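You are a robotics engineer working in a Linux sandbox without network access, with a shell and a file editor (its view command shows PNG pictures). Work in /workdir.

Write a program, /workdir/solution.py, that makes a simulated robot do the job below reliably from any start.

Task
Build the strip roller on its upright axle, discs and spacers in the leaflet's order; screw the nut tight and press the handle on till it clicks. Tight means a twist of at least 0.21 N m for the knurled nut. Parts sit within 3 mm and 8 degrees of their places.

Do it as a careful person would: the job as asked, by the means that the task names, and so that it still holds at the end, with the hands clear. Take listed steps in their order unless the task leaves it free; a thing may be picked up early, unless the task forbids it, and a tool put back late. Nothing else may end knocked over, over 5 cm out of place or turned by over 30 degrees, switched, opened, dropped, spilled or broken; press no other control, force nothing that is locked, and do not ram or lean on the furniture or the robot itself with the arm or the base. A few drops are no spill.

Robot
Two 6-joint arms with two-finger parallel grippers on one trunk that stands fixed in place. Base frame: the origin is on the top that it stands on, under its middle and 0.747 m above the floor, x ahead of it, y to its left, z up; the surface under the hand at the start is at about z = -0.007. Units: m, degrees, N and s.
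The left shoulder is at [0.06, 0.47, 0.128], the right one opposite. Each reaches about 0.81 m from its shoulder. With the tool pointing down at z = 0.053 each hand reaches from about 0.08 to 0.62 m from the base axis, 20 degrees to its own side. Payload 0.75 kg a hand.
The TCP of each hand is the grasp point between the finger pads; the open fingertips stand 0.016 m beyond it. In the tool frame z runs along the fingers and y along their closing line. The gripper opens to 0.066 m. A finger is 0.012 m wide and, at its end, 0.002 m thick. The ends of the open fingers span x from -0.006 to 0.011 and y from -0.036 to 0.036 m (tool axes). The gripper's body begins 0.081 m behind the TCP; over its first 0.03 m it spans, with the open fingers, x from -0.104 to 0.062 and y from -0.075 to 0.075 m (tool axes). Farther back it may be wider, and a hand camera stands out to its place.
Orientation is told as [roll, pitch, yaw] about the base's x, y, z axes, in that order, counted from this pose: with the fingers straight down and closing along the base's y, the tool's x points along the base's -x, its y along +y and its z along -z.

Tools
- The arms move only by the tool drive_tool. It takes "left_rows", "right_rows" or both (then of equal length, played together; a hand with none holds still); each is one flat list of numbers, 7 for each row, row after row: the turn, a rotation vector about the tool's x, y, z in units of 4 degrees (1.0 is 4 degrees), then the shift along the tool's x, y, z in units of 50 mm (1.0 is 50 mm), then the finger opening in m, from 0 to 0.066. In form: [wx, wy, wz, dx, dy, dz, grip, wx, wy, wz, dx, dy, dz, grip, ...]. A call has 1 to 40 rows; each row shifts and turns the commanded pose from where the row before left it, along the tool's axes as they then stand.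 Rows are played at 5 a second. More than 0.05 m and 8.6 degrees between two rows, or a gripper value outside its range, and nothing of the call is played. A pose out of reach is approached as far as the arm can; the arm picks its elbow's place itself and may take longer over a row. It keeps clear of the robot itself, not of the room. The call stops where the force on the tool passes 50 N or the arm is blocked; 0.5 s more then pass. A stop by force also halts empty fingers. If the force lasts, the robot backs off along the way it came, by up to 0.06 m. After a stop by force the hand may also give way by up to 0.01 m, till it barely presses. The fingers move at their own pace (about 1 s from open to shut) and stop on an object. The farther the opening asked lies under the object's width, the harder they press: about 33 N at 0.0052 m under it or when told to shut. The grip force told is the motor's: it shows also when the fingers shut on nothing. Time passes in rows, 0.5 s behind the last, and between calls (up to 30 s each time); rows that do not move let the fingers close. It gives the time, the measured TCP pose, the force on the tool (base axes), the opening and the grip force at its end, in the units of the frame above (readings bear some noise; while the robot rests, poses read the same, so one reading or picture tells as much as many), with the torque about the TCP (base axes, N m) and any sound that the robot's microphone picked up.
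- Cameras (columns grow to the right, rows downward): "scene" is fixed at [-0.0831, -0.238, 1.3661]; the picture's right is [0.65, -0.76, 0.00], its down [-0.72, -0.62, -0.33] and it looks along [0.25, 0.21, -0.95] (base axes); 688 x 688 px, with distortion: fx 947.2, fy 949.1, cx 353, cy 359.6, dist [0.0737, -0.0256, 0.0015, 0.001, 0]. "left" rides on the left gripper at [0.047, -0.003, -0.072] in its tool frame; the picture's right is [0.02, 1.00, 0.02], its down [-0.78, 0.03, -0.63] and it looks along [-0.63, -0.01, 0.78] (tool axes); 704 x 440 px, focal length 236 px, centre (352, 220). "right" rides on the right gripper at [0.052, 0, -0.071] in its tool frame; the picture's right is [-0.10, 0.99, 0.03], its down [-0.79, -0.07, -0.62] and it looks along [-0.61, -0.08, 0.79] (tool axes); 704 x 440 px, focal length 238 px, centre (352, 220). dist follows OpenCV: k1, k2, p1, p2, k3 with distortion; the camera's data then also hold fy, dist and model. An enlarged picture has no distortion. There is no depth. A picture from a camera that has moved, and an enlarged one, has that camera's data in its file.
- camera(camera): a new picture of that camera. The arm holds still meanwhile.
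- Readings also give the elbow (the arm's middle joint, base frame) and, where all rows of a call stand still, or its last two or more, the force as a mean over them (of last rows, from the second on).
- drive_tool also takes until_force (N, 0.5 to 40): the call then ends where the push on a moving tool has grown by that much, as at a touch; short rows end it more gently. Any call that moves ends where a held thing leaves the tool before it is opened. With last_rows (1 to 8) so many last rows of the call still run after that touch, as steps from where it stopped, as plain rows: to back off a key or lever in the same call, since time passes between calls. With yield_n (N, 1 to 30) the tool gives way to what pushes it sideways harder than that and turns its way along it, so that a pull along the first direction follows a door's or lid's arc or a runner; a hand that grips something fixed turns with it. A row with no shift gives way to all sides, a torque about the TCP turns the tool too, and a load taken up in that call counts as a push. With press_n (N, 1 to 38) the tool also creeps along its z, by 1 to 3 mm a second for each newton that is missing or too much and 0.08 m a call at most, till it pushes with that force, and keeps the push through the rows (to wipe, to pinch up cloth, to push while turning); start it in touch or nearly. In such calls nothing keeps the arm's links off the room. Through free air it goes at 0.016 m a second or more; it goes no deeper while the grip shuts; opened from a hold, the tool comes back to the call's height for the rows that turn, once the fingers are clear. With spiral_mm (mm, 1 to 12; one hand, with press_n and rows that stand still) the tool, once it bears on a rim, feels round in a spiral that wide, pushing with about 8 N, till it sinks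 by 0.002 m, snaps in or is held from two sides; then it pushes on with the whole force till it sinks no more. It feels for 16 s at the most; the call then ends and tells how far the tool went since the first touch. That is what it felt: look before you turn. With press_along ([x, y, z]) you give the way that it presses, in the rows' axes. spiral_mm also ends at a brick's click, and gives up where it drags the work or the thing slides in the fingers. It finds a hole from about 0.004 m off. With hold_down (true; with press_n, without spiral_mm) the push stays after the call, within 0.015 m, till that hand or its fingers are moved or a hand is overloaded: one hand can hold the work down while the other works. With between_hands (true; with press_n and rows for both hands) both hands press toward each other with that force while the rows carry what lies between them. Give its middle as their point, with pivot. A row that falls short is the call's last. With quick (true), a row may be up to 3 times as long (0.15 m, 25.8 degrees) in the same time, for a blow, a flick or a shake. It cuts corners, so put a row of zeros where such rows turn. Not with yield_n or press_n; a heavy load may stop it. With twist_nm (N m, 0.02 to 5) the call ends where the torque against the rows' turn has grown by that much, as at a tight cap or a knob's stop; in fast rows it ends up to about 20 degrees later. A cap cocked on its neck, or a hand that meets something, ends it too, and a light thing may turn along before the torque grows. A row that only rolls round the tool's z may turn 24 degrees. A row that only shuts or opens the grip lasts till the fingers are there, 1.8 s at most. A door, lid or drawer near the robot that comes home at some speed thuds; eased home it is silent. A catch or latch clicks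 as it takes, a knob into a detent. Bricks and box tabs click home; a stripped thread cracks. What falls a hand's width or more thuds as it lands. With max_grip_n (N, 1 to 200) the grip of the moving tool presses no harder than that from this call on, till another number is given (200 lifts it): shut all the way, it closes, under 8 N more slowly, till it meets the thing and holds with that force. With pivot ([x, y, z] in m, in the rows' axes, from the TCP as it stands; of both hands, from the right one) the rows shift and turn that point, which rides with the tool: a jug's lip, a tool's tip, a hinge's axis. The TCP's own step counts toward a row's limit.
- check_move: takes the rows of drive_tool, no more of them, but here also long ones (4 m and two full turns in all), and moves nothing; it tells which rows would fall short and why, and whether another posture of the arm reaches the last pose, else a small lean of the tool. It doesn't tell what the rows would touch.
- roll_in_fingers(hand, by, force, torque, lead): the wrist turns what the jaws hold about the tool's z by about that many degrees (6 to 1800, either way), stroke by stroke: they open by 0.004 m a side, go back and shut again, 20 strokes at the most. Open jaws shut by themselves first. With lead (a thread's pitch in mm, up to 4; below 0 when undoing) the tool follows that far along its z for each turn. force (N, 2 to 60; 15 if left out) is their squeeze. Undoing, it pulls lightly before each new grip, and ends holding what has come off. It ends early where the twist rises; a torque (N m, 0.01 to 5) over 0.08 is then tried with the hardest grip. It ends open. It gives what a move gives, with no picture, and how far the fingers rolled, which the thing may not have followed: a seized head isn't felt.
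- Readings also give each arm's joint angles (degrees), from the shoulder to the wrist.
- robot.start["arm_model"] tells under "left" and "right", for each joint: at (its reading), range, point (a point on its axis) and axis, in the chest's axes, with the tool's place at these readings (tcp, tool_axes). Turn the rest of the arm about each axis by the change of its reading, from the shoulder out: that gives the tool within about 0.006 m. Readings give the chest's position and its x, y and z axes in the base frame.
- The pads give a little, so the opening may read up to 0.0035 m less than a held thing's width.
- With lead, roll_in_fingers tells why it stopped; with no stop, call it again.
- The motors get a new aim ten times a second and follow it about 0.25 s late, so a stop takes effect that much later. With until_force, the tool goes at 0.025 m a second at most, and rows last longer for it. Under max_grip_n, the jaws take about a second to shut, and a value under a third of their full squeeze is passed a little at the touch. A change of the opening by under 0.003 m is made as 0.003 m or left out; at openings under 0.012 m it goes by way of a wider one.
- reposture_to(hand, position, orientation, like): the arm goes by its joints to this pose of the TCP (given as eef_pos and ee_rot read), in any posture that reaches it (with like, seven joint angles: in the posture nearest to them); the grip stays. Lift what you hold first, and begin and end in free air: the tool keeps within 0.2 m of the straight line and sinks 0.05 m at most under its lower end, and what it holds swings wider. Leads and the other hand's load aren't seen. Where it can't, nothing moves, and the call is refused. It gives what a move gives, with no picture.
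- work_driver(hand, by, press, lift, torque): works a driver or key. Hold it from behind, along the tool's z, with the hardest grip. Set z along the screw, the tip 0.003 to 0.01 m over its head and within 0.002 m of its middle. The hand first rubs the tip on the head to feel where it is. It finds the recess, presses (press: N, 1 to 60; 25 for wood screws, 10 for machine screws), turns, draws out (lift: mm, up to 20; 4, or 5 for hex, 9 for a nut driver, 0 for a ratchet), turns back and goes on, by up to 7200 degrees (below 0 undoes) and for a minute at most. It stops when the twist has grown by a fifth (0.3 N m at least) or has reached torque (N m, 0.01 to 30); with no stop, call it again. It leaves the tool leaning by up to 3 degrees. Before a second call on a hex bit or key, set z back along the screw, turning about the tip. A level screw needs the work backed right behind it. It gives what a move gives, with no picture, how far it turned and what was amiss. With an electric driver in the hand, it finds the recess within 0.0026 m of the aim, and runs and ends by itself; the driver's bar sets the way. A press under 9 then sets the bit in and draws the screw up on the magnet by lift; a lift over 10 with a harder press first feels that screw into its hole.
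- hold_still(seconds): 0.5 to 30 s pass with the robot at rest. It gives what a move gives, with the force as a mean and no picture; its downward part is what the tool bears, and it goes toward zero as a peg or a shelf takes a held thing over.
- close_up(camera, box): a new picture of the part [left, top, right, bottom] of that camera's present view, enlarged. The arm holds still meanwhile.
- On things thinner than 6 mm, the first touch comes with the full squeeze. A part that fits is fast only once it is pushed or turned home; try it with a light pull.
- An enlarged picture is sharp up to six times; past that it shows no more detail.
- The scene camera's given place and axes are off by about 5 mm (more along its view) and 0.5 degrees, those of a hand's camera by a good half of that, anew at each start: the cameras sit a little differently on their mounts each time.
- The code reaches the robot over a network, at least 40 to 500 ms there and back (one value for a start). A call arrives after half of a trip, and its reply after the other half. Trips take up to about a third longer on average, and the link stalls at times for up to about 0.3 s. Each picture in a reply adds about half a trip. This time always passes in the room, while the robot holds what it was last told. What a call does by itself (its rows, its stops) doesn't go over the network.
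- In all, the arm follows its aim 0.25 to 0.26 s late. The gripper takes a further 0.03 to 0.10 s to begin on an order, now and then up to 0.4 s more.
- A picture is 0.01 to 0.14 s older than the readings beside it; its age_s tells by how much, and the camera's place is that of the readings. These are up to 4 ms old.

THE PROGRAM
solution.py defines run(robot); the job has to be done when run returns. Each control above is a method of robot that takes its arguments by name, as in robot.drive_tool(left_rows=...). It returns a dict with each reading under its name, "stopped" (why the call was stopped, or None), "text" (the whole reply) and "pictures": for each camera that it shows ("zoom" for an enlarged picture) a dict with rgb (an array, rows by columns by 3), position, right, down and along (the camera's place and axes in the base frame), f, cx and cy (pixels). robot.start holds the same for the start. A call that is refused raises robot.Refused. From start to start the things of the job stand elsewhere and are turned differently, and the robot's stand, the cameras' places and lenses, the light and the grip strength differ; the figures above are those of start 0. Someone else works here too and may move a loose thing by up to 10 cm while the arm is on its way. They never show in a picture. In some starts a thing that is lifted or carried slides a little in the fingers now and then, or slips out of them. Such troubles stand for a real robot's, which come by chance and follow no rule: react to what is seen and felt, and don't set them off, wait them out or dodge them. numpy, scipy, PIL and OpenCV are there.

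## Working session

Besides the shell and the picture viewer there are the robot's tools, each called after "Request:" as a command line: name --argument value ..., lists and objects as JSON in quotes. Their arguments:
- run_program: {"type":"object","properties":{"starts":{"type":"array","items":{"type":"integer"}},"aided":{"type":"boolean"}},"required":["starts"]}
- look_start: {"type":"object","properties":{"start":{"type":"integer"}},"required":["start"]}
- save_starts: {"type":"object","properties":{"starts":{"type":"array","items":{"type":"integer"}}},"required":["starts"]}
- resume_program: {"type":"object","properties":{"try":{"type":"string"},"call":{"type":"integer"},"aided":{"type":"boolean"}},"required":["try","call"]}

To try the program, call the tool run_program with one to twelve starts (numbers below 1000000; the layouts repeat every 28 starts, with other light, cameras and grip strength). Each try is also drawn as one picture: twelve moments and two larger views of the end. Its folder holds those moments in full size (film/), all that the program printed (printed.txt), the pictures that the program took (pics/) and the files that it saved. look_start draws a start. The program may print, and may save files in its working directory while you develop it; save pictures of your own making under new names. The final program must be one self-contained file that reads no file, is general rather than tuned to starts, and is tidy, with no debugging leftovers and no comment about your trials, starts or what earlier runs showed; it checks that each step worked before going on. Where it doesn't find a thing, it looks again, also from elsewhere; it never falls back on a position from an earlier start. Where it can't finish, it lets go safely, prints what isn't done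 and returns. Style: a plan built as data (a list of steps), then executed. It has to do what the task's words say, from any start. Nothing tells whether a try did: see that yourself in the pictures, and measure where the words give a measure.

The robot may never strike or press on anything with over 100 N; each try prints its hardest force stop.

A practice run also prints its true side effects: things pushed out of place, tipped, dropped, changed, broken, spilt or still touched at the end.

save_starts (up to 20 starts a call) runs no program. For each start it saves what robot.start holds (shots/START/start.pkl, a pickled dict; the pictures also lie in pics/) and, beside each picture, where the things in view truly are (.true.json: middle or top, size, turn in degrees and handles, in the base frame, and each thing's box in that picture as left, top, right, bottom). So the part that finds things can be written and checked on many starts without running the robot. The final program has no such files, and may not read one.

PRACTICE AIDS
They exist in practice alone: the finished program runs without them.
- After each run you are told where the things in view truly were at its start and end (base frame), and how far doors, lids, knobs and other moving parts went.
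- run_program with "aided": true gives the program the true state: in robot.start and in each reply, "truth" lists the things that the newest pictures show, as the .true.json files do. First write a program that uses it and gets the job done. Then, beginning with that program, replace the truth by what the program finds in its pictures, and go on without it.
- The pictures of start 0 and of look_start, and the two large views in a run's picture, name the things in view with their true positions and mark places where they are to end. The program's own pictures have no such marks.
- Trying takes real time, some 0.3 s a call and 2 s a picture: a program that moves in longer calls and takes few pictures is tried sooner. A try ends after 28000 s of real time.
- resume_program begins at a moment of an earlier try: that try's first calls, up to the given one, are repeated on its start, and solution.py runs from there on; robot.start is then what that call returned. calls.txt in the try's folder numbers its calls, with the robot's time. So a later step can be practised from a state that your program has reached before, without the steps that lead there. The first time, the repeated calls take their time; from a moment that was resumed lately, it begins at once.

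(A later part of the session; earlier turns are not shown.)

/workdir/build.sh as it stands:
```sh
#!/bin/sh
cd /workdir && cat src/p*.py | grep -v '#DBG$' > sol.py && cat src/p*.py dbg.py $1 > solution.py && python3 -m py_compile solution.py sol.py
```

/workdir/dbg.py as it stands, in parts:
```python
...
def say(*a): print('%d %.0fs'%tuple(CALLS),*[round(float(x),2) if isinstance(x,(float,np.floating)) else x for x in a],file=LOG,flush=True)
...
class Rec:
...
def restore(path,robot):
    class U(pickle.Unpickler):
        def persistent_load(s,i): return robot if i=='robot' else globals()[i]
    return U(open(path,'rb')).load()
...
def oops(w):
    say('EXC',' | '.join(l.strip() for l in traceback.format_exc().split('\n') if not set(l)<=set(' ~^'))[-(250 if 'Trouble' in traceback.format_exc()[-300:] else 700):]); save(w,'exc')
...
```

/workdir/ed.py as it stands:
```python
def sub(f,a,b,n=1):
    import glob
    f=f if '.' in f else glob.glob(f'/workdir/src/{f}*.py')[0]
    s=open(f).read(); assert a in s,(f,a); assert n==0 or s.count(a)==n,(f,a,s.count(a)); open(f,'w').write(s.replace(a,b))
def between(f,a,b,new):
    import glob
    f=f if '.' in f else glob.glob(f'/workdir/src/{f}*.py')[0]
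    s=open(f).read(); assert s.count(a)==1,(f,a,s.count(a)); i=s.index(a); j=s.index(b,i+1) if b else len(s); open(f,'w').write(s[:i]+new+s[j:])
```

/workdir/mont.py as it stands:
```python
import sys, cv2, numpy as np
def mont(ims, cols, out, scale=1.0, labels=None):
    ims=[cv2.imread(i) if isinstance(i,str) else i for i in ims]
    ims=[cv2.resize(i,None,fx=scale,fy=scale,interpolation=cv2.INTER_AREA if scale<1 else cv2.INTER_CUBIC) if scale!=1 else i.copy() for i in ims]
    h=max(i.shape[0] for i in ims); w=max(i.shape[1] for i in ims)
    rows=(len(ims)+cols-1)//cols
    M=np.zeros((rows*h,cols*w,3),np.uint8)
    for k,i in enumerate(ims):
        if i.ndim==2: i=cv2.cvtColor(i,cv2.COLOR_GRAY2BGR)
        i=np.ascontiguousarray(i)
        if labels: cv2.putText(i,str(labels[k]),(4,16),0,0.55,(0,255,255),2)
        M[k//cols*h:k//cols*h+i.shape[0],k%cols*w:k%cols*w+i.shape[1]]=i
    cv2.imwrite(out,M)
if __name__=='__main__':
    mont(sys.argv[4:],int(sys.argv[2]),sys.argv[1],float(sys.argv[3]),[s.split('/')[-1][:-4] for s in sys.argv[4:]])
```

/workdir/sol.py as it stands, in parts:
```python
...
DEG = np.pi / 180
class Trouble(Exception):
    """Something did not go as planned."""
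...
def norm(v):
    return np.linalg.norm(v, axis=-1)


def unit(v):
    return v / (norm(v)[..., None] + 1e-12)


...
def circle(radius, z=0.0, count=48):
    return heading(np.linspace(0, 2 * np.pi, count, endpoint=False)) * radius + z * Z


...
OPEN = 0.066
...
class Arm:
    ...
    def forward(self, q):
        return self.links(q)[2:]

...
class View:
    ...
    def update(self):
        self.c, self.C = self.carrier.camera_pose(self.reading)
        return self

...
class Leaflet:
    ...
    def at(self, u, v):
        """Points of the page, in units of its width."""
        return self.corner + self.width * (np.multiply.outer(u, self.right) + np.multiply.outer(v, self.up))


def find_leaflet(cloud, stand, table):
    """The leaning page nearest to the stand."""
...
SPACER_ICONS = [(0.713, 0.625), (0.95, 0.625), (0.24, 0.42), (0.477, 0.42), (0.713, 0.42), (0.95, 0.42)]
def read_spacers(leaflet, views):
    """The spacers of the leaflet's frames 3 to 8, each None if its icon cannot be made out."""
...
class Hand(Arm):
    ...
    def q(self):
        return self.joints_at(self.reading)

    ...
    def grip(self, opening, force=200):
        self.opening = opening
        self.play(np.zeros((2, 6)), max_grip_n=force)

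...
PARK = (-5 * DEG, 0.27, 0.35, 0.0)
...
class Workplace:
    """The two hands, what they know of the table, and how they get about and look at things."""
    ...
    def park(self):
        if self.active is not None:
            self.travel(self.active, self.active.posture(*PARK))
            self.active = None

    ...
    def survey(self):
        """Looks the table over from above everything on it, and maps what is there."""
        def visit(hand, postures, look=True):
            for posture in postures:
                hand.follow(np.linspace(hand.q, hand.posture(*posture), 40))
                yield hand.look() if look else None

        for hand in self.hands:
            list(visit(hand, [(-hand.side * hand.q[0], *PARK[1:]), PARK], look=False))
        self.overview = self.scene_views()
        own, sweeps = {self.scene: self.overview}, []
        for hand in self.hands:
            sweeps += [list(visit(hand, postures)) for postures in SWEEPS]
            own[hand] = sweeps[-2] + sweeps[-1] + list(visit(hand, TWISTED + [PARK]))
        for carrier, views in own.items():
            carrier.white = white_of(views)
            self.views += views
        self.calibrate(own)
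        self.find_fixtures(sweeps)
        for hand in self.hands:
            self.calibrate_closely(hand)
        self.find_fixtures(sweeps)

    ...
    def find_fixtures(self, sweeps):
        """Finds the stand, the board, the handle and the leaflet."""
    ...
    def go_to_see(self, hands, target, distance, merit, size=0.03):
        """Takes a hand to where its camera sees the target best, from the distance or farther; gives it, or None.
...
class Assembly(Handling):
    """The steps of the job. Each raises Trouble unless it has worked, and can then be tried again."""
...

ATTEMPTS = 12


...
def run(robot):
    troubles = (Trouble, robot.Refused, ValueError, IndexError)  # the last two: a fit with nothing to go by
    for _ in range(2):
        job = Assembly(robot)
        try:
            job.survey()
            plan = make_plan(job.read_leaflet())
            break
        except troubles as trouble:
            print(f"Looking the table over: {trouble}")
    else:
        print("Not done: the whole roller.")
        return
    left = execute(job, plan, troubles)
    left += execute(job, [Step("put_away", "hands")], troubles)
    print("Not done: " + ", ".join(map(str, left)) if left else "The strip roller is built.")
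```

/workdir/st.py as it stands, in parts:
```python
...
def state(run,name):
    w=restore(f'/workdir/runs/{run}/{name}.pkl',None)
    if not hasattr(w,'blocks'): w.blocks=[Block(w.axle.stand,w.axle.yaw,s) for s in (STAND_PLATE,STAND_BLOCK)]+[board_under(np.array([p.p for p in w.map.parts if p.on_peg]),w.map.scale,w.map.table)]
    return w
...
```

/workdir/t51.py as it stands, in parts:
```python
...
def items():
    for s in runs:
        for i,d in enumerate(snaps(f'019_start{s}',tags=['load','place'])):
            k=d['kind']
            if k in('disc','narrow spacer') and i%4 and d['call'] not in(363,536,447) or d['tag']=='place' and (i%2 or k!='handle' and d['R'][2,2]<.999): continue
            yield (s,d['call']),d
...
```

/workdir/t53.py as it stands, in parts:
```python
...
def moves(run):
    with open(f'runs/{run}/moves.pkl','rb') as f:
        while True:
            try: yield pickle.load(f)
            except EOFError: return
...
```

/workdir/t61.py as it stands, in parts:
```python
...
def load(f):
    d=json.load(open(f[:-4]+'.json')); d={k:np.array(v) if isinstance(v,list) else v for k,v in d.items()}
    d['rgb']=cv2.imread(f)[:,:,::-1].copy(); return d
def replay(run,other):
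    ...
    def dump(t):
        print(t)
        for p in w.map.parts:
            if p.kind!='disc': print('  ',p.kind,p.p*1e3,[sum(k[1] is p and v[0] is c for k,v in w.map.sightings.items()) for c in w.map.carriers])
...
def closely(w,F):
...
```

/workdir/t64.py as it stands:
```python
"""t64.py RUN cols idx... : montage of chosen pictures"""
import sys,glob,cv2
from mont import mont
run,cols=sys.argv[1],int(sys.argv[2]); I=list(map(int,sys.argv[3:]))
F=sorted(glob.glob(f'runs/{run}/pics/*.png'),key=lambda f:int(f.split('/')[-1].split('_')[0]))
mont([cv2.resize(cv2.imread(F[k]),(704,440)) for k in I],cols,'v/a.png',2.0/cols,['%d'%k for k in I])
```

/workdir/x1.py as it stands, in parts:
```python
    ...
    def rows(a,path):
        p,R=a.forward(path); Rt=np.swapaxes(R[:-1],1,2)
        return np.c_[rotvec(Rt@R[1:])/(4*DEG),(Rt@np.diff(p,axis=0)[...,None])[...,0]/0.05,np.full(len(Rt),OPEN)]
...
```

View /workdir/runs/034_start142/film.png

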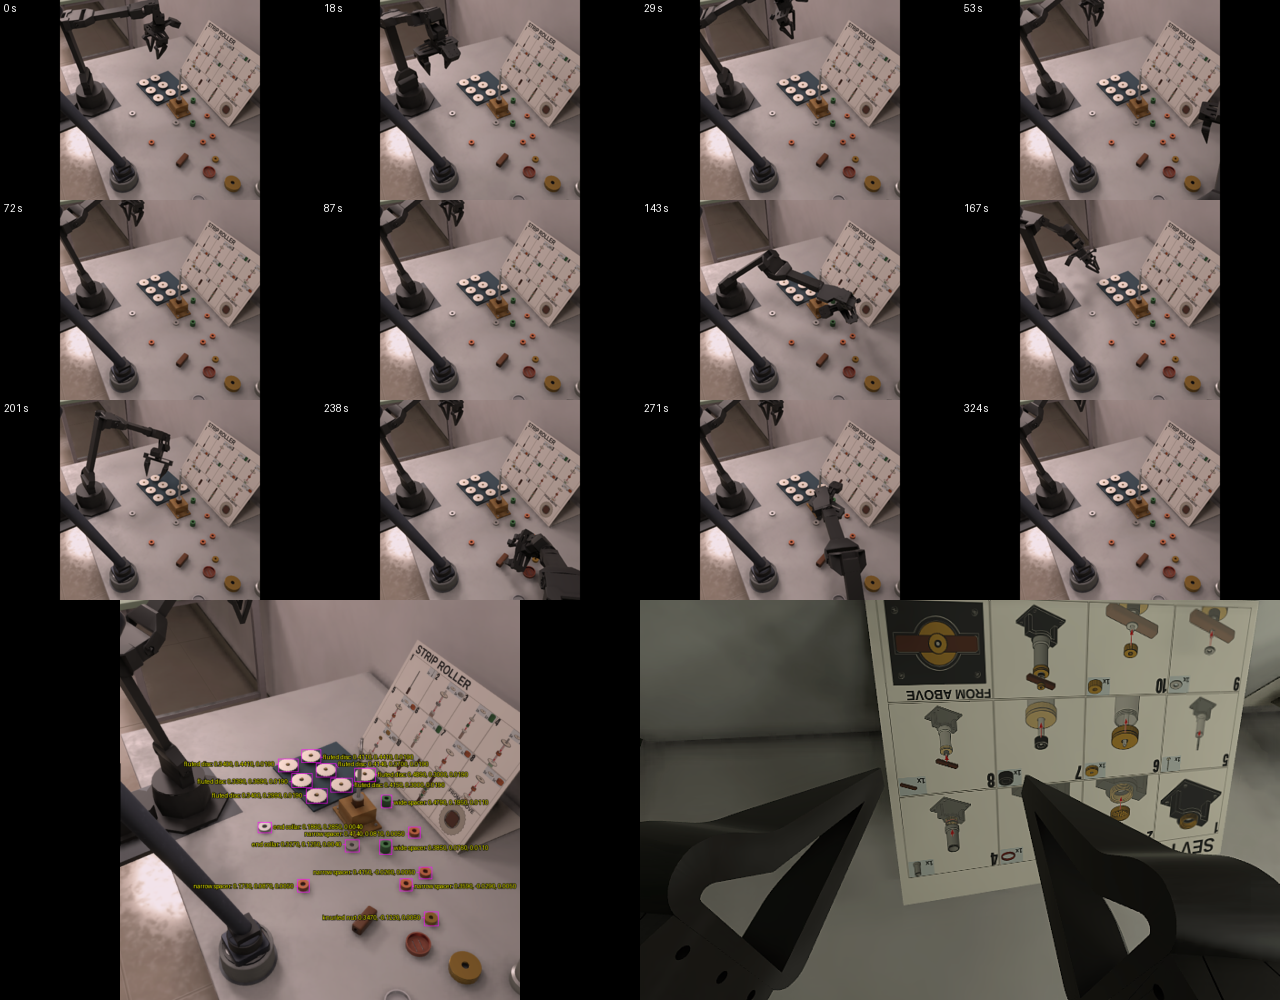

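```bash
cd /workdir && sed -n '128,205p' src/p4_room.py; cat t62.py; ls runs/032_start114 runs/030_start115; cat st.py | head -20
```

```text
    def distance(self, points):
        """How far points are from it; inside it, less than nothing by their way out to the side."""
        beyond = np.abs((points - self.foot) @ about(2, self.yaw)) - self.size * [0.5, 0.5, 1]
        return np.where(beyond.max(axis=-1) > 0, norm(np.maximum(beyond, 0)), beyond[..., :2].max(axis=-1))


def board_under(pegs, scale, table):
    """The board on which the discs' pegs stand in square rows."""
    if not len(pegs):
        raise Trouble("the discs are not to be seen")
    steps = (pegs[:, None] - pegs) @ [1, 1j, 0]
    yaw = np.angle(np.sum(steps[np.abs(steps) < 0.09] ** 4)) / 4
    rows = (pegs @ about(2, yaw))[:, :2]
    foot = about(2, yaw) @ np.r_[(rows.min(axis=0) + rows.max(axis=0)) / 2, table]
    return Block(foot, yaw, np.r_[np.ptp(rows, axis=0) + 2 * scale * BOARD_MARGIN, BOARD_HEIGHT])


@dataclass
class Leaflet:
    """The leaflet's plane: its lower left corner, its axes as the reader sees them, and its width."""
    corner: np.ndarray
    right: np.ndarray
    up: np.ndarray
    width: float

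    def at(self, u, v):
        """Points of the page, in units of its width."""
        return self.corner + self.width * (np.multiply.outer(u, self.right) + np.multiply.outer(v, self.up))


def find_leaflet(cloud, stand, table):
    """The leaning page nearest to the stand."""
    points = cloud[(cloud[:, 2] > table + 0.03) & (norm((cloud - stand)[:, :2]) > 0.08)]
    near = points[norm((points - stand)[:, :2]) < 0.38]
    if len(near) < 100:
        raise Trouble("the leaflet is not to be seen")
    a, b, c = near[np.random.default_rng(0).integers(len(near), size=(3, 400))]
    normals = unit(np.cross(b - a, c - a))
    close = np.abs(normals @ near.T - np.sum(normals * a, axis=1)[:, None]) < 0.005
    page = near[close[np.argmax(close.sum(axis=1) * (norm(normals) > 0.5))]]
    middle = page.mean(axis=0)
    normal = np.linalg.svd(page - middle, full_matrices=False)[2][2]
    normal *= np.sign(normal @ (stand - middle))
    right = unit(np.cross(Z, normal))
    up = np.cross(normal, right)
    along = np.sort((points[np.abs((points - middle) @ normal) < 0.007] - middle) @ right)
    along = max(np.split(along, np.nonzero(np.diff(along) > 0.045)[0] + 1), key=len)
    left_edge, right_edge = np.percentile(along, [0.7, 99.3])
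    return Leaflet(middle + left_edge * right + (table - middle[2]) / up[2] * up, right, up, right_edge - left_edge)


PAGE_HEIGHT = 0.73
SPACER_ICONS = [(0.713, 0.625), (0.95, 0.625), (0.24, 0.42), (0.477, 0.42), (0.713, 0.42), (0.95, 0.42)]


def read_spacers(leaflet, views):
    """The spacers of the leaflet's frames 3 to 8, each None if its icon cannot be made out."""
    across, upward = np.meshgrid(np.linspace(-0.05, 0.05, 30), np.linspace(-0.04, 0.04, 24))
    spacers = []
    for u, v in SPACER_ICONS:
        patch = leaflet.at(u + across, v + upward)
        tones = [1.3 * view.sample(view.project(patch)) for view in views if view.sees(patch).all()]
        votes = {kind: sum(0.04 < colour_mask(t, SHAPES[kind].colour).mean() < 0.4 for t in tones)
                 for kind in ("narrow spacer", "wide spacer")}
        spacers.append(max(votes, key=votes.get) if max(votes.values()) > 2 * min(votes.values()) else None)
    return spacers


FLANGE_HEIGHT, SHAFT_LENGTH, THREAD_LENGTH = 0.079, 0.146, 0.032
SHAFT_RADIUS, THREAD_RADIUS = 0.005, 0.0038


class Axle:
    """The line from the middle of the axle's flange to its tip, and the parts stacked on it."""

    def __init__(self, stand, yaw, scale):
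        self.stand, self.yaw, self.scale = stand, yaw, scale
        self.length = scale * (SHAFT_LENGTH + THREAD_LENGTH)
from t61 import *
w,own,F=replay(*sys.argv[1:3]); closely(w,F)
for p in w.map.parts:
    if p.kind!='disc': print('  ',p.kind,p.p*1e3,w.map.times_seen(p))
w=state(sys.argv[2],'s0')
for h in w.hands: print('aided',h.name,h.errors[:6]/DEG,h.errors[-3:]*1e3)
runs/030_start115:
calls.txt
film
film.png
log.txt
moves.pkl
pics
printed.txt
s0.pkl
snap.pkl
solution.py
start.pkl
t-1.pkl
t0.pkl
t1.pkl
t10.pkl
t11.pkl
t12.pkl
t13.pkl
t14.pkl
t15.pkl
t16.pkl
t17.pkl
t18.pkl
t19.pkl
t2.pkl
t20.pkl
t21.pkl
t3.pkl
t4.pkl
t5.pkl
t6.pkl
t7.pkl
t8.pkl
t9.pkl

runs/032_start114:
calls.txt
exc.pkl
film
film.png
log.txt
moves.pkl
pics
printed.txt
s0.pkl
snap.pkl
solution.py
start.pkl
t-1.pkl
t0.pkl
t1.pkl
t10.pkl
t11.pkl
t12.pkl
t13.pkl
t14.pkl
t15.pkl
t16.pkl
t17.pkl
t18.pkl
t19.pkl
t2.pkl
t20.pkl
t21.pkl
t3.pkl
t4.pkl
t5.pkl
t6.pkl
t7.pkl
t8.pkl
t9.pkl
"""load saved job states offline: from st import *; w=state('018_start32','s0')"""
import os,sys,pickle,time,types,glob,numpy as np
os.chdir('/workdir/dry')
m=types.ModuleType('drymod'); sys.modules['drymod']=m; G=m.__dict__
exec(compile(''.join(open(f).read() for f in sorted(glob.glob('/workdir/src/p*.py'))+['/workdir/dbg.py']),'solution.py','exec'),G); globals().update({k:v for k,v in G.items() if not k.startswith('__')})
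os.chdir('/workdir')
G['snap']=lambda *a,**k:None; G['save']=lambda *a:None; G['moved']=lambda *a:None; G['LOG']=sys.stdout
from mont import mont
def state(run,name):
    w=restore(f'/workdir/runs/{run}/{name}.pkl',None)
    if not hasattr(w,'blocks'): w.blocks=[Block(w.axle.stand,w.axle.yaw,s) for s in (STAND_PLATE,STAND_BLOCK)]+[board_under(np.array([p.p for p in w.map.parts if p.on_peg]),w.map.scale,w.map.table)]
    return w
def bgr(v,draw=()):
    im=np.ascontiguousarray(v.rgb[:,:,::-1])
    for P in draw:
        for x,y in np.clip(v.project(P),-9,2000): cv2.circle(im,(int(x*16),int(y*16)),12,(0,0,255),-1,cv2.LINE_AA,4)
    return im
def snaps(run,lo=0,hi=1e9,tags=None):
    st=pickle.load(open(f'runs/{run}/start.pkl','rb'))
    with open(f'runs/{run}/snap.pkl','rb') as f:
```

Request:
save_starts --starts '[142]'

```text
shots/142: start.pkl, pics/000_scene.true.json, pics/000_right.true.json, pics/000_left.true.json
```

```bash
cd /workdir && export OMP_NUM_THREADS=1; cp shots/142/start.pkl runs/034_start142/start.pkl; cat > t66.py <<'E'
from t61 import *
import io,contextlib
with contextlib.redirect_stdout(io.StringIO()):
    w,own,F=replay('034_start142','034_start142')
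sweeps=[own[h][a:b] for h in w.hands for a,b in ((0,8),(8,16))]
def show(t):
    L=w.leaflet; print(t,L.corner,L.right,L.up,L.width,len(w.cloud),read_spacers(L,w.views))
w.find_fixtures(sweeps); show('first'); c1=w.cloud
closely(w,F)
w.find_fixtures(sweeps); show('second')
pickle.dump((c1,w.cloud,w.axle.stand,w.map.table),open('c142.pkl','wb'))
im=np.full((700,1100,3),255,np.uint8); P=w.cloud[w.cloud[:,2]>w.map.table+.03]
px=lambda p:(int(550-p[1]*650),int(690-p[0]*650))
for p in P: cv2.circle(im,px(p),1,(int(255*min(p[2]/.3,1)),0,255-int(255*min(p[2]/.3,1))),-1)
for a,b in (((0,0),(1,0)),((0,.73),(1,.73))): cv2.line(im,px(w.leaflet.at(*a)),px(w.leaflet.at(*b)),(0,180,0),1)
cv2.circle(im,px(w.axle.stand),6,(0,0,0),2); cv2.imwrite('v/a.png',im[:560])
E
python t66.py
```

```text
first [0.5 0.4 0. ] [-0.1 -1.   0. ] [ 0.5 -0.   0.9] 0.4555029282391095 9308 ['wide spacer', 'narrow spacer', 'narrow spacer', 'wide spacer', 'narrow spacer', 'narrow spacer']
left [0.6 1.5 2.8] 0.942 -1.7
right [0.6 1.6 2.7] 0.94 -1.0
left [ 0.6 -0.4 -0.  -1.2  0.7  3.9] [ 1.  -0.1  1.7]
right [-0.4  0.4 -0.7  1.6 -1.3 -1.9] [ 1.8  3.5 -3.4]
second [ 0.5 -0.3 -0. ] [-0.1 -1.   0. ] [ 0.5 -0.   0.9] 0.40390423532650377 9338 ['narrow spacer', None, None, 'narrow spacer', None, 'narrow spacer']
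```

View /workdir/v/a.png

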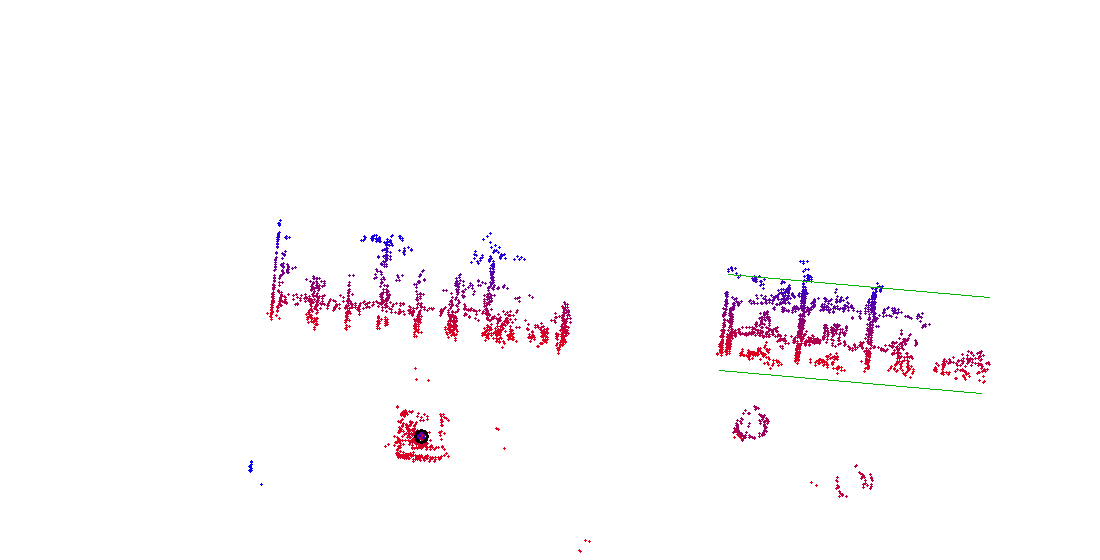

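```bash
cd /workdir && export OMP_NUM_THREADS=1; cat > t67.py <<'E'
from st import *
out={}
for f in sorted(glob.glob('runs/*/s0.pkl')):
    run=f.split('/')[1]
    try:
        w=restore(f'/workdir/{f}',None); out[run]=(w.cloud,w.axle.stand,w.map.table,w.map.scale)
    except Exception as e: pass
c1,c2,s,t=pickle.load(open('c142.pkl','rb')); out['034_start142']=(c2,s,t,.94)
pickle.dump(out,open('clouds.pkl','wb')); print(len(out))
E
python t67.py; cat > t68.py <<'E'
from st import *
C=pickle.load(open('clouds.pkl','rb')); rows={}
for run,(cloud,stand,table,scale) in C.items():
    points = cloud[(cloud[:, 2] > table + 0.03) & (norm((cloud - stand)[:, :2]) > 0.08)]
    near = points[norm((points - stand)[:, :2]) < 0.38]
    a, b, c = near[np.random.default_rng(0).integers(len(near), size=(3, 400))]
    normals = unit(np.cross(b - a, c - a))
    close = np.abs(normals @ near.T - np.sum(normals * a, axis=1)[:, None]) < 0.005
    page = near[close[np.argmax(close.sum(axis=1) * (norm(normals) > 0.5))]]
    middle = page.mean(axis=0)
    normal = np.linalg.svd(page - middle, full_matrices=False)[2][2]
    normal *= np.sign(normal @ (stand - middle)); right = unit(np.cross(Z, normal))
    al = np.sort((points[np.abs((points - middle) @ normal) < 0.007] - middle) @ right)
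    r = max(np.split(al, np.nonzero(np.diff(al) > 0.045)[0] + 1), key=lambda r:np.sum(abs(r)<.2))
    lo,hi=np.percentile(r,[.7,99.3]); o=al[(al<r[0])|(al>r[-1])]
    rows.setdefault(int(run.split('start')[1])%28,[]).append((hi-lo,np.diff(r[(r>=lo)&(r<=hi)]).max(),np.min(np.minimum(abs(o-lo),abs(o-hi)),initial=.999),len(page)/1e3,len(page)/len(near)/10))
for k in sorted(rows):
    a=np.array(rows[k])*1e3; print(k,len(a),'width %d-%d gap %d other %d n %d share %d'%(a[:,0].min(),a[:,0].max(),a[:,1].max(),a[:,2].min(),a[:,3].min(),a[:,4].min()))
E
python t68.py
```

```text
8
1 1 width 416-416 gap 7 other 248 n 1173 share 65
2 2 width 454-455 gap 11 other 233 n 974 share 68
3 1 width 430-430 gap 11 other 234 n 1267 share 74
7 1 width 401-401 gap 5 other 334 n 1223 share 62
8 1 width 454-454 gap 37 other 184 n 1279 share 63
10 1 width 438-438 gap 11 other 262 n 1679 share 74
22 1 width 419-419 gap 9 other 999 n 1321 share 69
```

Request:
save_starts --starts '[124,125,126,127,128,129,130,131,132,133,260,145,149,135,136,137,138,139,140,116]'

```text
shots/124: start.pkl, pics/000_scene.true.json, pics/000_right.true.json, pics/000_left.true.json
shots/125: start.pkl, pics/000_scene.true.json, pics/000_right.true.json, pics/000_left.true.json
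shots/126: start.pkl, pics/000_scene.true.json, pics/000_right.true.json, pics/000_left.true.json
shots/127: start.pkl, pics/000_scene.true.json, pics/000_right.true.json, pics/000_left.true.json
shots/128: start.pkl, pics/000_scene.true.json, pics/000_right.true.json, pics/000_left.true.json
shots/129: start.pkl, pics/000_scene.true.json, pics/000_right.true.json, pics/000_left.true.json
shots/130: start.pkl, pics/000_scene.true.json, pics/000_right.true.json, pics/000_left.true.json
shots/131: start.pkl, pics/000_scene.true.json, pics/000_right.true.json, pics/000_left.true.json
shots/132: start.pkl, pics/000_scene.true.json, pics/000_right.true.json, pics/000_left.true.json
shots/133: start.pkl, pics/000_scene.true.json, pics/000_right.true.json, pics/000_left.true.json
shots/260: start.pkl, pics/000_scene.true.json, pics/000_right.true.json, pics/000_left.true.json
shots/145: start.pkl, pics/000_scene.true.json, pics/000_right.true.json, pics/000_left.true.json
shots/149: start.pkl, pics/000_scene.true.json, pics/000_right.true.json, pics/000_left.true.json
shots/135: start.pkl, pics/000_scene.true.json, pics/000_right.true.json, pics/000_left.true.json
shots/136: start.pkl, pics/000_scene.true.json, pics/000_right.true.json, pics/000_left.true.json
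shots/137: start.pkl, pics/000_scene.true.json, pics/000_right.true.json, pics/000_left.true.json
shots/138: start.pkl, pics/000_scene.true.json, pics/000_right.true.json, pics/000_left.true.json
shots/139: start.pkl, pics/000_scene.true.json, pics/000_right.true.json, pics/000_left.true.json
shots/140: start.pkl, pics/000_scene.true.json, pics/000_right.true.json, pics/000_left.true.json
shots/116: start.pkl, pics/000_scene.true.json, pics/000_right.true.json, pics/000_left.true.json
```

Request:
save_starts --starts '[118,123]'

```text
shots/118: start.pkl, pics/000_scene.true.json, pics/000_right.true.json, pics/000_left.true.json
shots/123: start.pkl, pics/000_scene.true.json, pics/000_right.true.json, pics/000_left.true.json
```

```bash
cd /workdir && export OMP_NUM_THREADS=1; cat > t69.py <<'E'
from t61 import *
import io,contextlib,shutil
s=sys.argv[1]; run=[d for d in sorted(glob.glob(f'runs/03[134]_start{s}'))][-1].split('/')[1]
shutil.copy(f'shots/{s}/start.pkl',f'runs/{run}/start.pkl')
with contextlib.redirect_stdout(io.StringIO()):
    G['LOG']=io.StringIO(); w,own,F=replay(run,run)
    w.find_fixtures([own[h][a:b] for h in w.hands for a,b in ((0,8),(8,16))])
pickle.dump({run:(w.cloud,w.axle.stand,w.map.table,w.map.scale)},open(f'cl_{s}.pkl','wb'))
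print(s,''.join((k or '?')[0] for k in read_spacers(w.leaflet,w.views)),end='; ')
E
echo 124 125 126 127 128 129 130 131 132 133 260 145 149 135 136 137 138 139 140 116 118 123 | tr ' ' '\n' | timeout 570 xargs -P2 -n1 python t69.py; ls cl_*.pkl | wc -l
```

```text
125 wnnwnn; 124 wnnwnn; 127 wnnwnn; 126 wnnwnn; 128 wnnwnn; 129 wnnwnn; 131 wnnwnn; 130 wnnwnn; 132 wnnwnn; 133 wnnwnn; 145 wnnwnn; 260 wnnwnn; 149 wnnwnn; 135 wnnwnn; 136 wnnwnn; 137 wnnwnn; 138 wnnwnn; 139 wnnwnn; 140 wnnwnn; 116 wnnwnn; 118 wnnwnn; 123 wnnwnn; 22
```

```bash
cd /workdir && export OMP_NUM_THREADS=1; python - <<'E'
import pickle,glob,os
C=pickle.load(open('clouds.pkl','rb'))
for f in glob.glob('cl_*.pkl'): C.update(pickle.load(open(f,'rb'))); os.remove(f)
pickle.dump(C,open('clouds.pkl','wb'))
E
python t68.py | awk '{printf "%s:w%s g%s o%s n%s s%s | ",$1,$4,$6,$8,$10,$12}'
```

```text
0:w431-431 g5 o229 n1592 s73 | 1:w416-416 g7 o248 n1173 s65 | 2:w454-455 g11 o233 n974 s68 | 3:w430-430 g11 o234 n1267 s74 | 4:w400-400 g14 o391 n838 s64 | 5:w422-422 g8 o224 n1208 s67 | 6:w402-402 g7 o344 n1465 s75 | 7:w401-401 g5 o334 n1223 s62 | 8:w454-458 g37 o183 n1227 s63 | 9:w452-452 g28 o270 n1205 s68 | 10:w438-438 g11 o262 n1679 s74 | 11:w437-437 g11 o232 n1338 s70 | 12:w395-395 g6 o999 n1172 s74 | 13:w453-453 g18 o232 n1229 s77 | 14:w457-457 g8 o257 n1020 s66 | 15:w444-444 g8 o250 n1682 s72 | 16:w460-460 g5 o217 n1641 s66 | 17:w439-439 g11 o224 n1304 s63 | 18:w426-426 g4 o249 n1573 s70 | 19:w415-415 g15 o247 n1141 s65 | 20:w431-431 g27 o233 n695 s51 | 21:w416-416 g5 o224 n1623 s67 | 22:w419-419 g9 o999 n1321 s69 | 23:w411-411 g6 o999 n1453 s67 | 24:w456-456 g12 o181 n1031 s67 | 25:w417-417 g9 o218 n1217 s67 | 26:w413-413 g6 o261 n1240 s67 | 27:w392-392 g6 o999 n1006 s59 | 
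```

```bash
cd /workdir && export OMP_NUM_THREADS=1; python - <<'E'
from ed import *
sub('p4','''    along = max(np.split(along, np.nonzero(np.diff(along) > 0.045)[0] + 1), key=len)
''','''    sheets = np.split(along, np.nonzero(np.diff(along) > 0.1)[0] + 1)  # another page may stand in the same plane
    along = max(sheets, key=lambda sheet: np.sum(np.abs(sheet) < 0.15))
''')
sub('p6','''        for hand in self.hands:
            list(visit(hand, [(-hand.side * hand.q[0], *PARK[1:]), PARK], look=False))
''','''        for hand in self.hands:
            hand.grip(OPEN)  # its reply tells where the hand is now
            list(visit(hand, [(-hand.side * hand.q[0], *PARK[1:]), PARK], look=False))
''')
sub('p8','''            print(f"Looking the table over: {trouble}")
            oops(job)  #DBG
''','''            print(f"Looking the table over: {trouble}")
            oops(job)  #DBG
            with contextlib.suppress(*troubles):
                job.park()
''')
sub('p8','''    for _ in range(2):
        job = Assembly(robot)''','''    for _ in range(SURVEYS):
        job = Assembly(robot)''')
sub('p8','''ATTEMPTS = 12
''','''SURVEYS = 3
ATTEMPTS = 12
''')
E
cat > t70.py <<'E'
from st import *
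for run,(cloud,stand,table,scale) in sorted(pickle.load(open('clouds.pkl','rb')).items()):
    L=find_leaflet(cloud,stand,table); print(run.split('start')[1],'%d/%d'%(L.width*1e3,norm(L.at(.5,0)-stand)*1e3),end=' ')
E
python t70.py; echo; grep -n "def oops" -A12 dbg.py; cat > xg.py <<'E'

_run=run
_rl=Workplace.read_leaflet; _n=[0]
def rl(self):
    _n[0]+=1
    if _n[0]==1:
        self.go_to_see(self.hands, self.leaflet.at(*SPACER_ICONS[3]), 0.25, lambda sight, _: sight @ np.cross(self.leaflet.up, self.leaflet.right))
        raise Trouble('injected')
    return _rl(self)
Workplace.read_leaflet=rl
def run(robot):
    t=time.time()
    try: _run(Rec(robot))
    except Exception: say('CRASH',traceback.format_exc()[-900:]); raise
    say('finished',time.time()-t,time.process_time())
E
./build.sh xg.py; python - <<'E'
import glob
F=sorted(glob.glob('/workdir/runs/034_start149/pics/*.png'),key=lambda f:int(f.split('/')[-1].split('_')[0]))
n=[int(f.split('/')[-1].split('_')[0]) for f in F]
print(' '.join('%d:%d'%(k,n[k]-n[k-1]) for k in range(86,len(n)) if n[k]-n[k-1]>9))
E
```

```text
115 430/162 162 419/154 178 438/124 232 454/161 116 400/161 118 402/164 123 437/163 113 416/161 114 454/142 119 401/165 124 395/154 125 453/163 126 457/172 127 444/154 128 460/163 129 439/161 130 426/150 131 415/154 132 431/162 133 416/164 260 458/160 135 411/146 136 456/175 137 417/167 138 413/167 139 392/171 140 431/161 142 455/141 145 422/156 149 452/174 
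36:def oops(w):
37-    say('EXC',' | '.join(l.strip() for l in traceback.format_exc().split('\n') if not set(l)<=set(' ~^'))[-(250 if 'Trouble' in traceback.format_exc()[-300:] else 700):]); save(w,'exc')
38-def resume(robot,run,name):
39-    robot=Rec(robot); w=restore(f'/workdir/runs/{run}/{name}.pkl',robot)
40-    for h in w.hands: h.note(robot.start)
41-    robot.start=pickle.load(open(f'/workdir/runs/{run}/start.pkl','rb')); pickle.dump(robot.start,open('start.pkl','wb'))
42-    return robot,w
43-def tru(robot,name):
44-    T=getattr(robot,'truth',[]); T=T.get('things',[]) if isinstance(T,dict) else T
45-    return [(t.get('centre'),t.get('yaw',t.get('turn')),t.get('tilt')) for t in T if name in t['name']]
101:11 103:13 119:11 179:11 234:10 248:12 249:15 250:11
```

Request:
run_program --starts '[142,149]' --aided true

```text
start 142: the program ran to its end; ended at 1735 s after 953 calls; force stops 0; side effects: none; picture: runs/038_start142/film.png
truly, at the start (base frame, m): end collar middle [0.327, 0.125, 0.004], turned -78.0 degrees; fluted disc middle [0.34, 0.299, 0.019], turned 68.0 degrees; wide spacer middle [0.385, 0.076, 0.011], turned 49.0 degrees; fluted disc middle [0.339, 0.369, 0.019], turned 95.0 degrees; narrow spacer middle [0.474, 0.081, 0.005], turned -80.0 degrees; fluted disc middle [0.34, 0.441, 0.019], turned 59.0 degrees; narrow spacer middle [0.359, -0.029, 0.005], turned -150.0 degrees; fluted disc middle [0.415, 0.3, 0.019], turned -90.0 degrees; wide spacer middle [0.479, 0.195, 0.011], turned 81.0 degrees; fluted disc middle [0.414, 0.37, 0.019], turned -95.0 degrees; narrow spacer middle [0.415, -0.026, 0.005], turned -147.0 degrees; fluted disc middle [0.411, 0.441, 0.019], turned 95.0 degrees; narrow spacer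 middle [0.173, 0.087, 0.005], turned 161.0 degrees; fluted disc middle [0.489, 0.3, 0.019], turned -90.0 degrees; end collar middle [0.186, 0.285, 0.004], turned -2.0 degrees; knurled nut middle [0.347, -0.122, 0.005], turned -46.0 degrees
truly, at the end (base frame, m): end collar middle [0.389, 0.193, 0.077], turned -154.0 degrees; fluted disc middle [0.389, 0.194, 0.11], turned 120.0 degrees; wide spacer middle [0.389, 0.194, 0.097], turned -1.0 degrees; fluted disc middle [0.389, 0.194, 0.169], turned -35.0 degrees; narrow spacer middle [0.389, 0.194, 0.118], turned -140.0 degrees; fluted disc middle [0.389, 0.194, 0.201], turned -71.0 degrees; narrow spacer middle [0.389, 0.194, 0.134], turned -99.0 degrees; fluted disc middle [0.389, 0.193, 0.083], turned -64.0 degrees; wide spacer middle [0.389, 0.194, 0.156], turned -92.0 degrees; fluted disc middle [0.389, 0.194, 0.142], turned -25.0 degrees; narrow spacer middle [0.389, 0.194, 0.193], turned -132.0 degrees; fluted disc middle [0.389, 0.194, 0.185], turned 160.0 degrees; fluted disc middle [0.389, 0.194, 0.126], turned -148.0 degrees; end collar middle [0.389, 0.194, 0.207], turned 125.0 degrees; knurled nut middle [0.389, 0.194, 0.216], turned 99.0 degrees; roller handle middle [0.389, 0.194, 0.252], turned 84.0 degrees
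Looking the table over: injected
The strip roller is built.

start 149: the program ran to its end; ended at 2217 s after 967 calls; force stops 0; side effects: none; picture: runs/038_start149/film.png
truly, at the start (base frame, m): end collar middle [0.453, -0.032, -0.006], turned 9.0 degrees; fluted disc middle [0.275, 0.104, 0.011], turned 120.0 degrees; wide spacer middle [0.288, -0.32, 0.002], turned -25.0 degrees; fluted disc middle [0.261, 0.18, 0.011], turned 111.0 degrees; narrow spacer middle [0.487, -0.097, -0.004], turned -27.0 degrees; fluted disc middle [0.244, 0.253, 0.011], turned 112.0 degrees; narrow spacer middle [0.432, -0.156, -0.004], turned 131.0 degrees; fluted disc middle [0.353, 0.12, 0.011], turned 122.0 degrees; wide spacer middle [0.314, -0.097, 0.002], turned -78.0 degrees; fluted disc middle [0.338, 0.195, 0.011], turned 91.0 degrees; narrow spacer middle [0.254, -0.189, -0.004], turned 99.0 degrees; fluted disc middle [0.322, 0.268, 0.011], turned -87.0 degrees; narrow spacer middle [0.172, -0.037, -0.004], turned 11.0 degrees; fluted disc middle [0.433, 0.137, 0.011], turned -56.0 degrees; end collar middle [0.452, -0.308, -0.006], turned 104.0 degrees; knurled nut middle [0.119, -0.051, -0.004], turned -130.0 degrees
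truly, at the end (base frame, m): fluted disc middle [0.364, -0.048, 0.11], turned 128.0 degrees; wide spacer middle [0.364, -0.047, 0.16], turned 105.0 degrees; fluted disc middle [0.364, -0.048, 0.174], turned 93.0 degrees; fluted disc middle [0.364, -0.047, 0.209], turned -177.0 degrees; fluted disc middle [0.364, -0.048, 0.081], turned 135.0 degrees; wide spacer middle [0.364, -0.048, 0.095], turned -50.0 degrees; fluted disc middle [0.364, -0.048, 0.145], turned -98.0 degrees; fluted disc middle [0.364, -0.048, 0.192], turned 7.0 degrees; fluted disc middle [0.364, -0.048, 0.127], turned -164.0 degrees; end collar middle [0.364, -0.047, 0.215], turned 37.0 degrees; knurled nut middle [0.364, -0.048, 0.225], turned 66.0 degrees; roller handle middle [0.364, -0.048, 0.264], turned -84.0 degrees; press barrel middle [0.484, -0.544, 0.05], turned -52.0 degrees; star die middle [0.315, -0.517, -0.004], turned -124.0 degrees; press lid middle [0.406, -0.417, -0.001], turned -67.0 degrees; ribbon die middle [0.298, -0.389, -0.004], turned -138.0 degrees
Looking the table over: injected
The strip roller is built.
```

```bash
cd /workdir && export OMP_NUM_THREADS=1; python t64.py 034_start149 4 100 101 102 103 104 178 179 180 181 233 234 235; grep "pick disc" -A4 runs/038_start149/log.txt | grep "pick\| at " | cut -c1-110; grep "pick disc" -B1 runs/038_start149/log.txt | head -0; sed -n 1,14p runs/038_start149/log.txt | cut -c1-170
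```

```text
374 949s pick disc [355.3 120.3  10.5] right 40.0 35.0 66 19.25
384 966s   at [ 0.8 -0.6 -0.7] [ -2.9 -10.5   1.6]
427 1051s pick disc [276.8 104.3  10.5] right 40.0 35.0 66 19.5
438 1069s   at [ 0.7 -0.2 -0.4] [-1.  -0.5 -4.2]
489 1167s pick disc [435.3 137.   10.5] left 40.0 45.0 66 15.75
496 1184s   at [-0.3 -0.6 -0.4] [ 1.2 -1.3  3.6]
541 1280s pick disc [340.3 194.9  10.5] left 120.0 40.0 66 15.2
549 1300s   at [ 0.5 -0.2 -0.1] [-8.1 10.1  1.8]
600 1410s pick disc [263.2 179.6  10.5] right 70.0 35.0 66 18.56
613 1431s   at [ 0.2  0.9 -0.4] [-3.6 -8.8  1.7]
664 1528s pick disc [324.2 268.3  10.5] left 200.0 45.0 66 15.65
672 1548s   at [0.9 0.8 0. ] [-7.6  4.5  3. ]
725 1654s pick disc [246.3 253.3  10.5] left 220.0 45.0 66 15.43
733 1674s   at [-0.1  0.7  0. ] [-5.6  1.3  2.8]
126 280s calibrated left 13 [0.4 1.  2.2] 1.02 -8.86
162 408s calibrated right 13 [0.5 1.1 3. ] 1.02 -9.72
163 430s EXC Traceback (most recent call last): | File "solution.py", line 2439, in run | plan = make_plan(job.read_leaflet()) | File "solution.py", line 2504, in rl | ra
163 430s saved exc
287 691s calibrated left 13 [0.5 0.9 2. ] 1.02 -9.0
323 825s calibrated right 13 [0.5 1.1 2.3] 1.02 -10.38
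323 825s saved s0
323 825s saved t-1
323 825s pick wide spacer [316.5 -96.7   1.9] right 0.0 25.0 45 7.37
325 854s   place [ 0.1  0.1 -0.1] 0.89
329 861s   place [0.2 0.2 0. ] 0.97
329 861s   at [ 0.1  0.1 -0. ] [1.2 2.3 3.6]
333 868s   load [0.9 0.3 2.2] [-0.2 -0.4  0.1] 0.95 24.8
333 868s set down wide spacer [160.  142.9   1.9] 20.0
```

View /workdir/v/a.png

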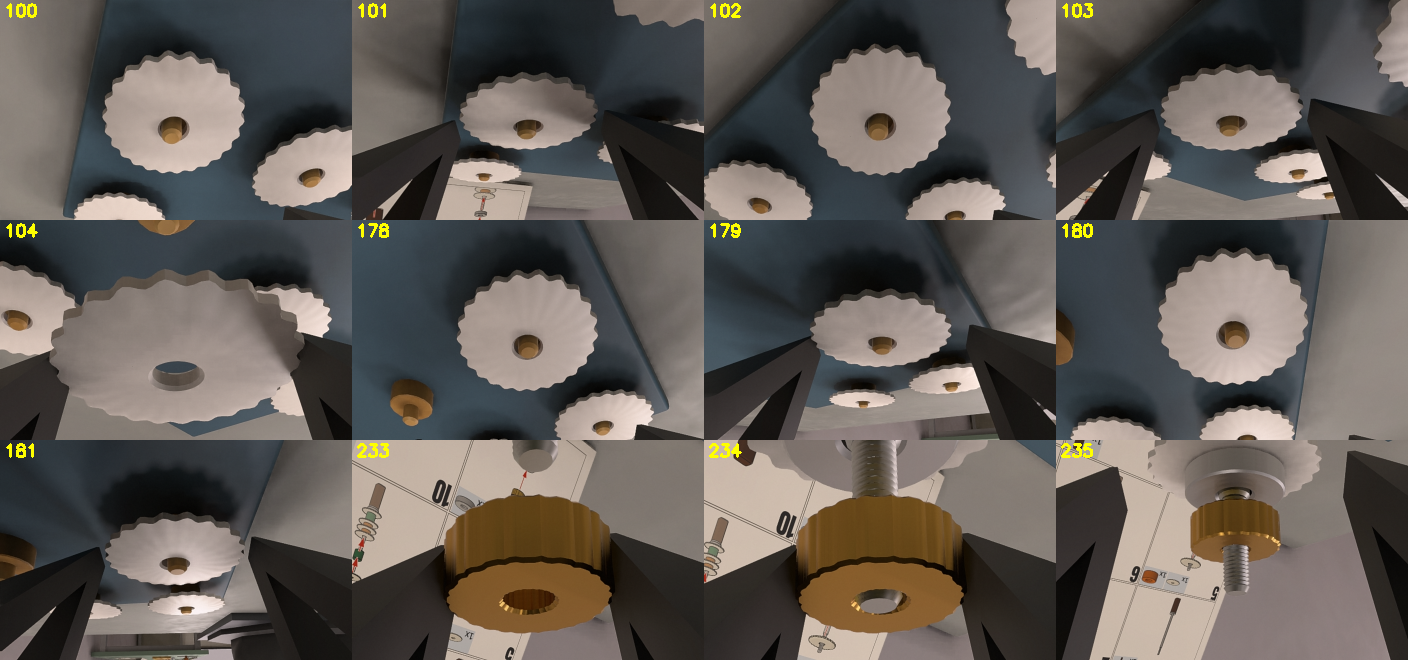

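```bash
cd /workdir && grep -n "def moved" -A6 dbg.py; grep -n "moved(" src/*.py | cut -c1-220; sed -n '/^2[2-5][0-9] /p' runs/034_start149/calls.txt | awk '{printf "%s:%s%s ",$1,$2,substr($4,1,1)}'; ls runs/034_start149/pics | grep png | sort -n | sed -n '101,105p' | tr '\n' ' '
```

```text
34:def moved(*a):
35-    with open('moves.pkl','ab') as f: pickle.dump(a,f)
36-def oops(w):
37-    say('EXC',' | '.join(l.strip() for l in traceback.format_exc().split('\n') if not set(l)<=set(' ~^'))[-(250 if 'Trouble' in traceback.format_exc()[-300:] else 700):]); save(w,'exc')
38-def resume(robot,run,name):
39-    robot=Rec(robot); w=restore(f'/workdir/runs/{run}/{name}.pkl',robot)
40-    for h in w.hands: h.note(robot.start)
src/p5_motion.py:98:        moved(self.name, path, aims, self.q, before, (self.force, self.torque), touching, self.errors.copy())  #DBG
220:522.5d 221:524.1d 222:524.6c 223:526.4d 224:528.6d 225:531.6d 226:532.0c 227:534.9d 228:536.5d 229:538.0d 230:539.2d 231:540.7d 232:541.9d 233:543.0d 234:544.6d 235:545.7d 236:547.3d 237:548.4d 238:548.9c 239:550.9d 240:553.2d 241:555.3d 242:555.8c 243:561.8d 244:562.2c 245:564.6d 246:565.1c 247:567.1d 248:567.5c 249:570.7d 250:571.9d 251:573.0d 252:574.3d 253:575.4d 254:578.0d 255:578.4c 256:585.3d 257:586.9d 258:589.3d 259:589.7c 251_zoom.png 262_zoom.png 266_zoom.png 279_zoom.png 283_zoom.png 
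```

```bash
cd /workdir && export OMP_NUM_THREADS=1; cat > t71.py <<'E'
from st import *
run=sys.argv[1]; w=state(run,'s0'); H={h.name:h for h in w.hands}; M=[]
with open(f'runs/{run}/moves.pkl','rb') as f:
    try:
        while True: M.append(pickle.load(f))
    except EOFError: pass
seq=[];last=None;n=0
for name,path,aims,q,before,(force,tq),touching,err in M:
    h=H[name]; goal=h.forward(path[-1])[0]; e=(h.forward(q)[0]-goal)*1e3
    if last is None or norm(goal-last)>1e-5:
        if len(seq)>=int(sys.argv[2]):
            n+=1
            if n<=5:
                print(seq[0][0],last*1e3)
                for s in seq: print('    ',*s[1:])
        seq=[]
    last=goal; seq.append((name,e,np.round((q-path[-1])/DEG*100).astype(int),np.round((q-path[0])/DEG*100).astype(int)))
print(n)
E
python t71.py 038_start149 5
```

```text
right [160.2 142.8  12.2]
     [0.7 0.6 0.6] [  0   4 -15 -23  -2   7] [ -5   6   8 -54 -53  11]
     [-0.2 -0.7 -1.6] [ -4  13   0  20  13 -24] [ -3   9  15  43  16 -31]
     [-0.5 -1.1 -1.6] [ -1  10   5  19  23 -21] [ 2 -4  4 -1  9  3]
     [1.3 2.9 1.3] [ -2   8 -16 -26 -77  61] [  0  -1 -21 -45 -99  82]
     [-0.1 -2.2 -1.8] [-3 -2 23  2 35 -1] [ -1 -10  39  28 112 -62]
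     [-0.8 -1.3 -1.2] [ 3  1 13 12 22 -3] [  6   3 -10  10 -13  -2]
     [0.8 0.2 0.3] [ -1  -2   1 -25 -13 -11] [ -4  -2 -12 -38 -35  -8]
right [272.9 101.5  20.5]
     [ 0.3 -1.  -0.7] [ -9  -8  23  17 -11  -2] [ -4  28  39 -19 -42  -2]
     [ 0.2 -1.6 -2.7] [-11   8  27  23 -10 -18] [ -2  16   4   6   1 -16]
     [0.9 1.9 2.7] [  4   8 -57 -24  31   2] [ 15  -1 -84 -46  41  21]
     [-1.1  0.4 -1.6] [  1  14  -4  45 -13 -16] [ -4   6  53  68 -44 -19]
     [-0.7 -0.4 -1.9] [ -1  10  11  27 -11 -27] [ -2  -4  15 -18   1 -11]
     [ 0.7 -0.2 -0.6] [ -1  12  -8 -26  11  -8] [  1   2 -19 -53  22  18]
right [365.3 -49.6 268.5]
     [-1.1  0.3 -0.8] [ 19   1   7 -23  10   9] [  39  -19  278   -9 -244    6]
     [-1.4  1.3  1.4] [ 21   0 -23  -1  12   0] [  2  -1 -29  23   2  -9]
     [ 0.9 -0.5 -0.9] [-17   2  15  16 -17 -17] [-38   2  38  17 -29 -17]
     [ 0.3 -1.5 -0.2] [-17  -9   8  14  21 -14] [  0 -12  -7  -2  38   3]
     [ 1.5 -0.1  1.7] [-15  -1 -20   4 -11   8] [  2   9 -28 -10 -32  23]
     [-1.4  0.4 -1.7] [ 27  -8  39 -38 -24   5] [ 43  -7  59 -42 -14  -4]
     [-0.8 -0.3 -0.4] [ -4   9 -20  27  51  -8] [-32  17 -59  65  75 -13]
     [0.4 0.4 0.6] [ -9   0  -4  24 -16 -13] [ -5  -9  16  -3 -67  -5]
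right [366.8 -48.  273.4]
     [0.3 1.3 1.1] [ 10  26 -55 -11  27   8] [   8   -7  271   23 -237  -29]
     [-1.2  0.8 -1.4] [  7   1  21  27 -13 -32] [ -3 -24  76  38 -40 -40]
     [ 0.7 -2.1  0.2] [-11  -8  -3 -28  38   7] [-18  -9 -24 -55  51  39]
     [0.3 0.9 1.4] [ 14 -13  11 -34 -51  19] [ 25  -5  14  -6 -90  12]
     [-1.4  0.1  0.3] [ -2 -16  16  47  -2  -7] [-17  -3   5  81  49 -26]
     [ 0.3 -0.3 -0.9] [  1   7   1 -18   8  19] [  4  23 -15 -65  10  26]
right [261.1 175.9  20.4]
     [ 0.8 -1.5 -0.2] [-11 -10  10   2  33 -11] [  0  38 -14 -23  57  36]
     [-0.3  1.2 -0.5] [ 15  41 -75 -50  49  48] [ 26  51 -85 -51  16  59]
     [-2.1 -0.  -4.3] [13 36  3 20 -7  4] [ -2  -6  78  70 -56 -44]
     [ 0.9 -1.5 -4.4] [-10  31  11  -4   3 -49] [-23  -5   8 -24  11 -53]
     [0.6 1.4 3.4] [ -6 -21  -2  23 -36  33] [  4 -52 -13  26 -39  82]
     [1.2 0.6 3.2] [ -7 -26   5  -7 -25 -38] [ -1  -5   8 -29  11 -71]
     [-0.8 -0.3  2. ] [  3 -22  -3  17  35  40] [10  5 -8 23 60 78]
     [ 0.1  1.  -0. ] [  4  10  -8 -14 -27 -23] [  1  31  -5 -30 -62 -62]
9
```

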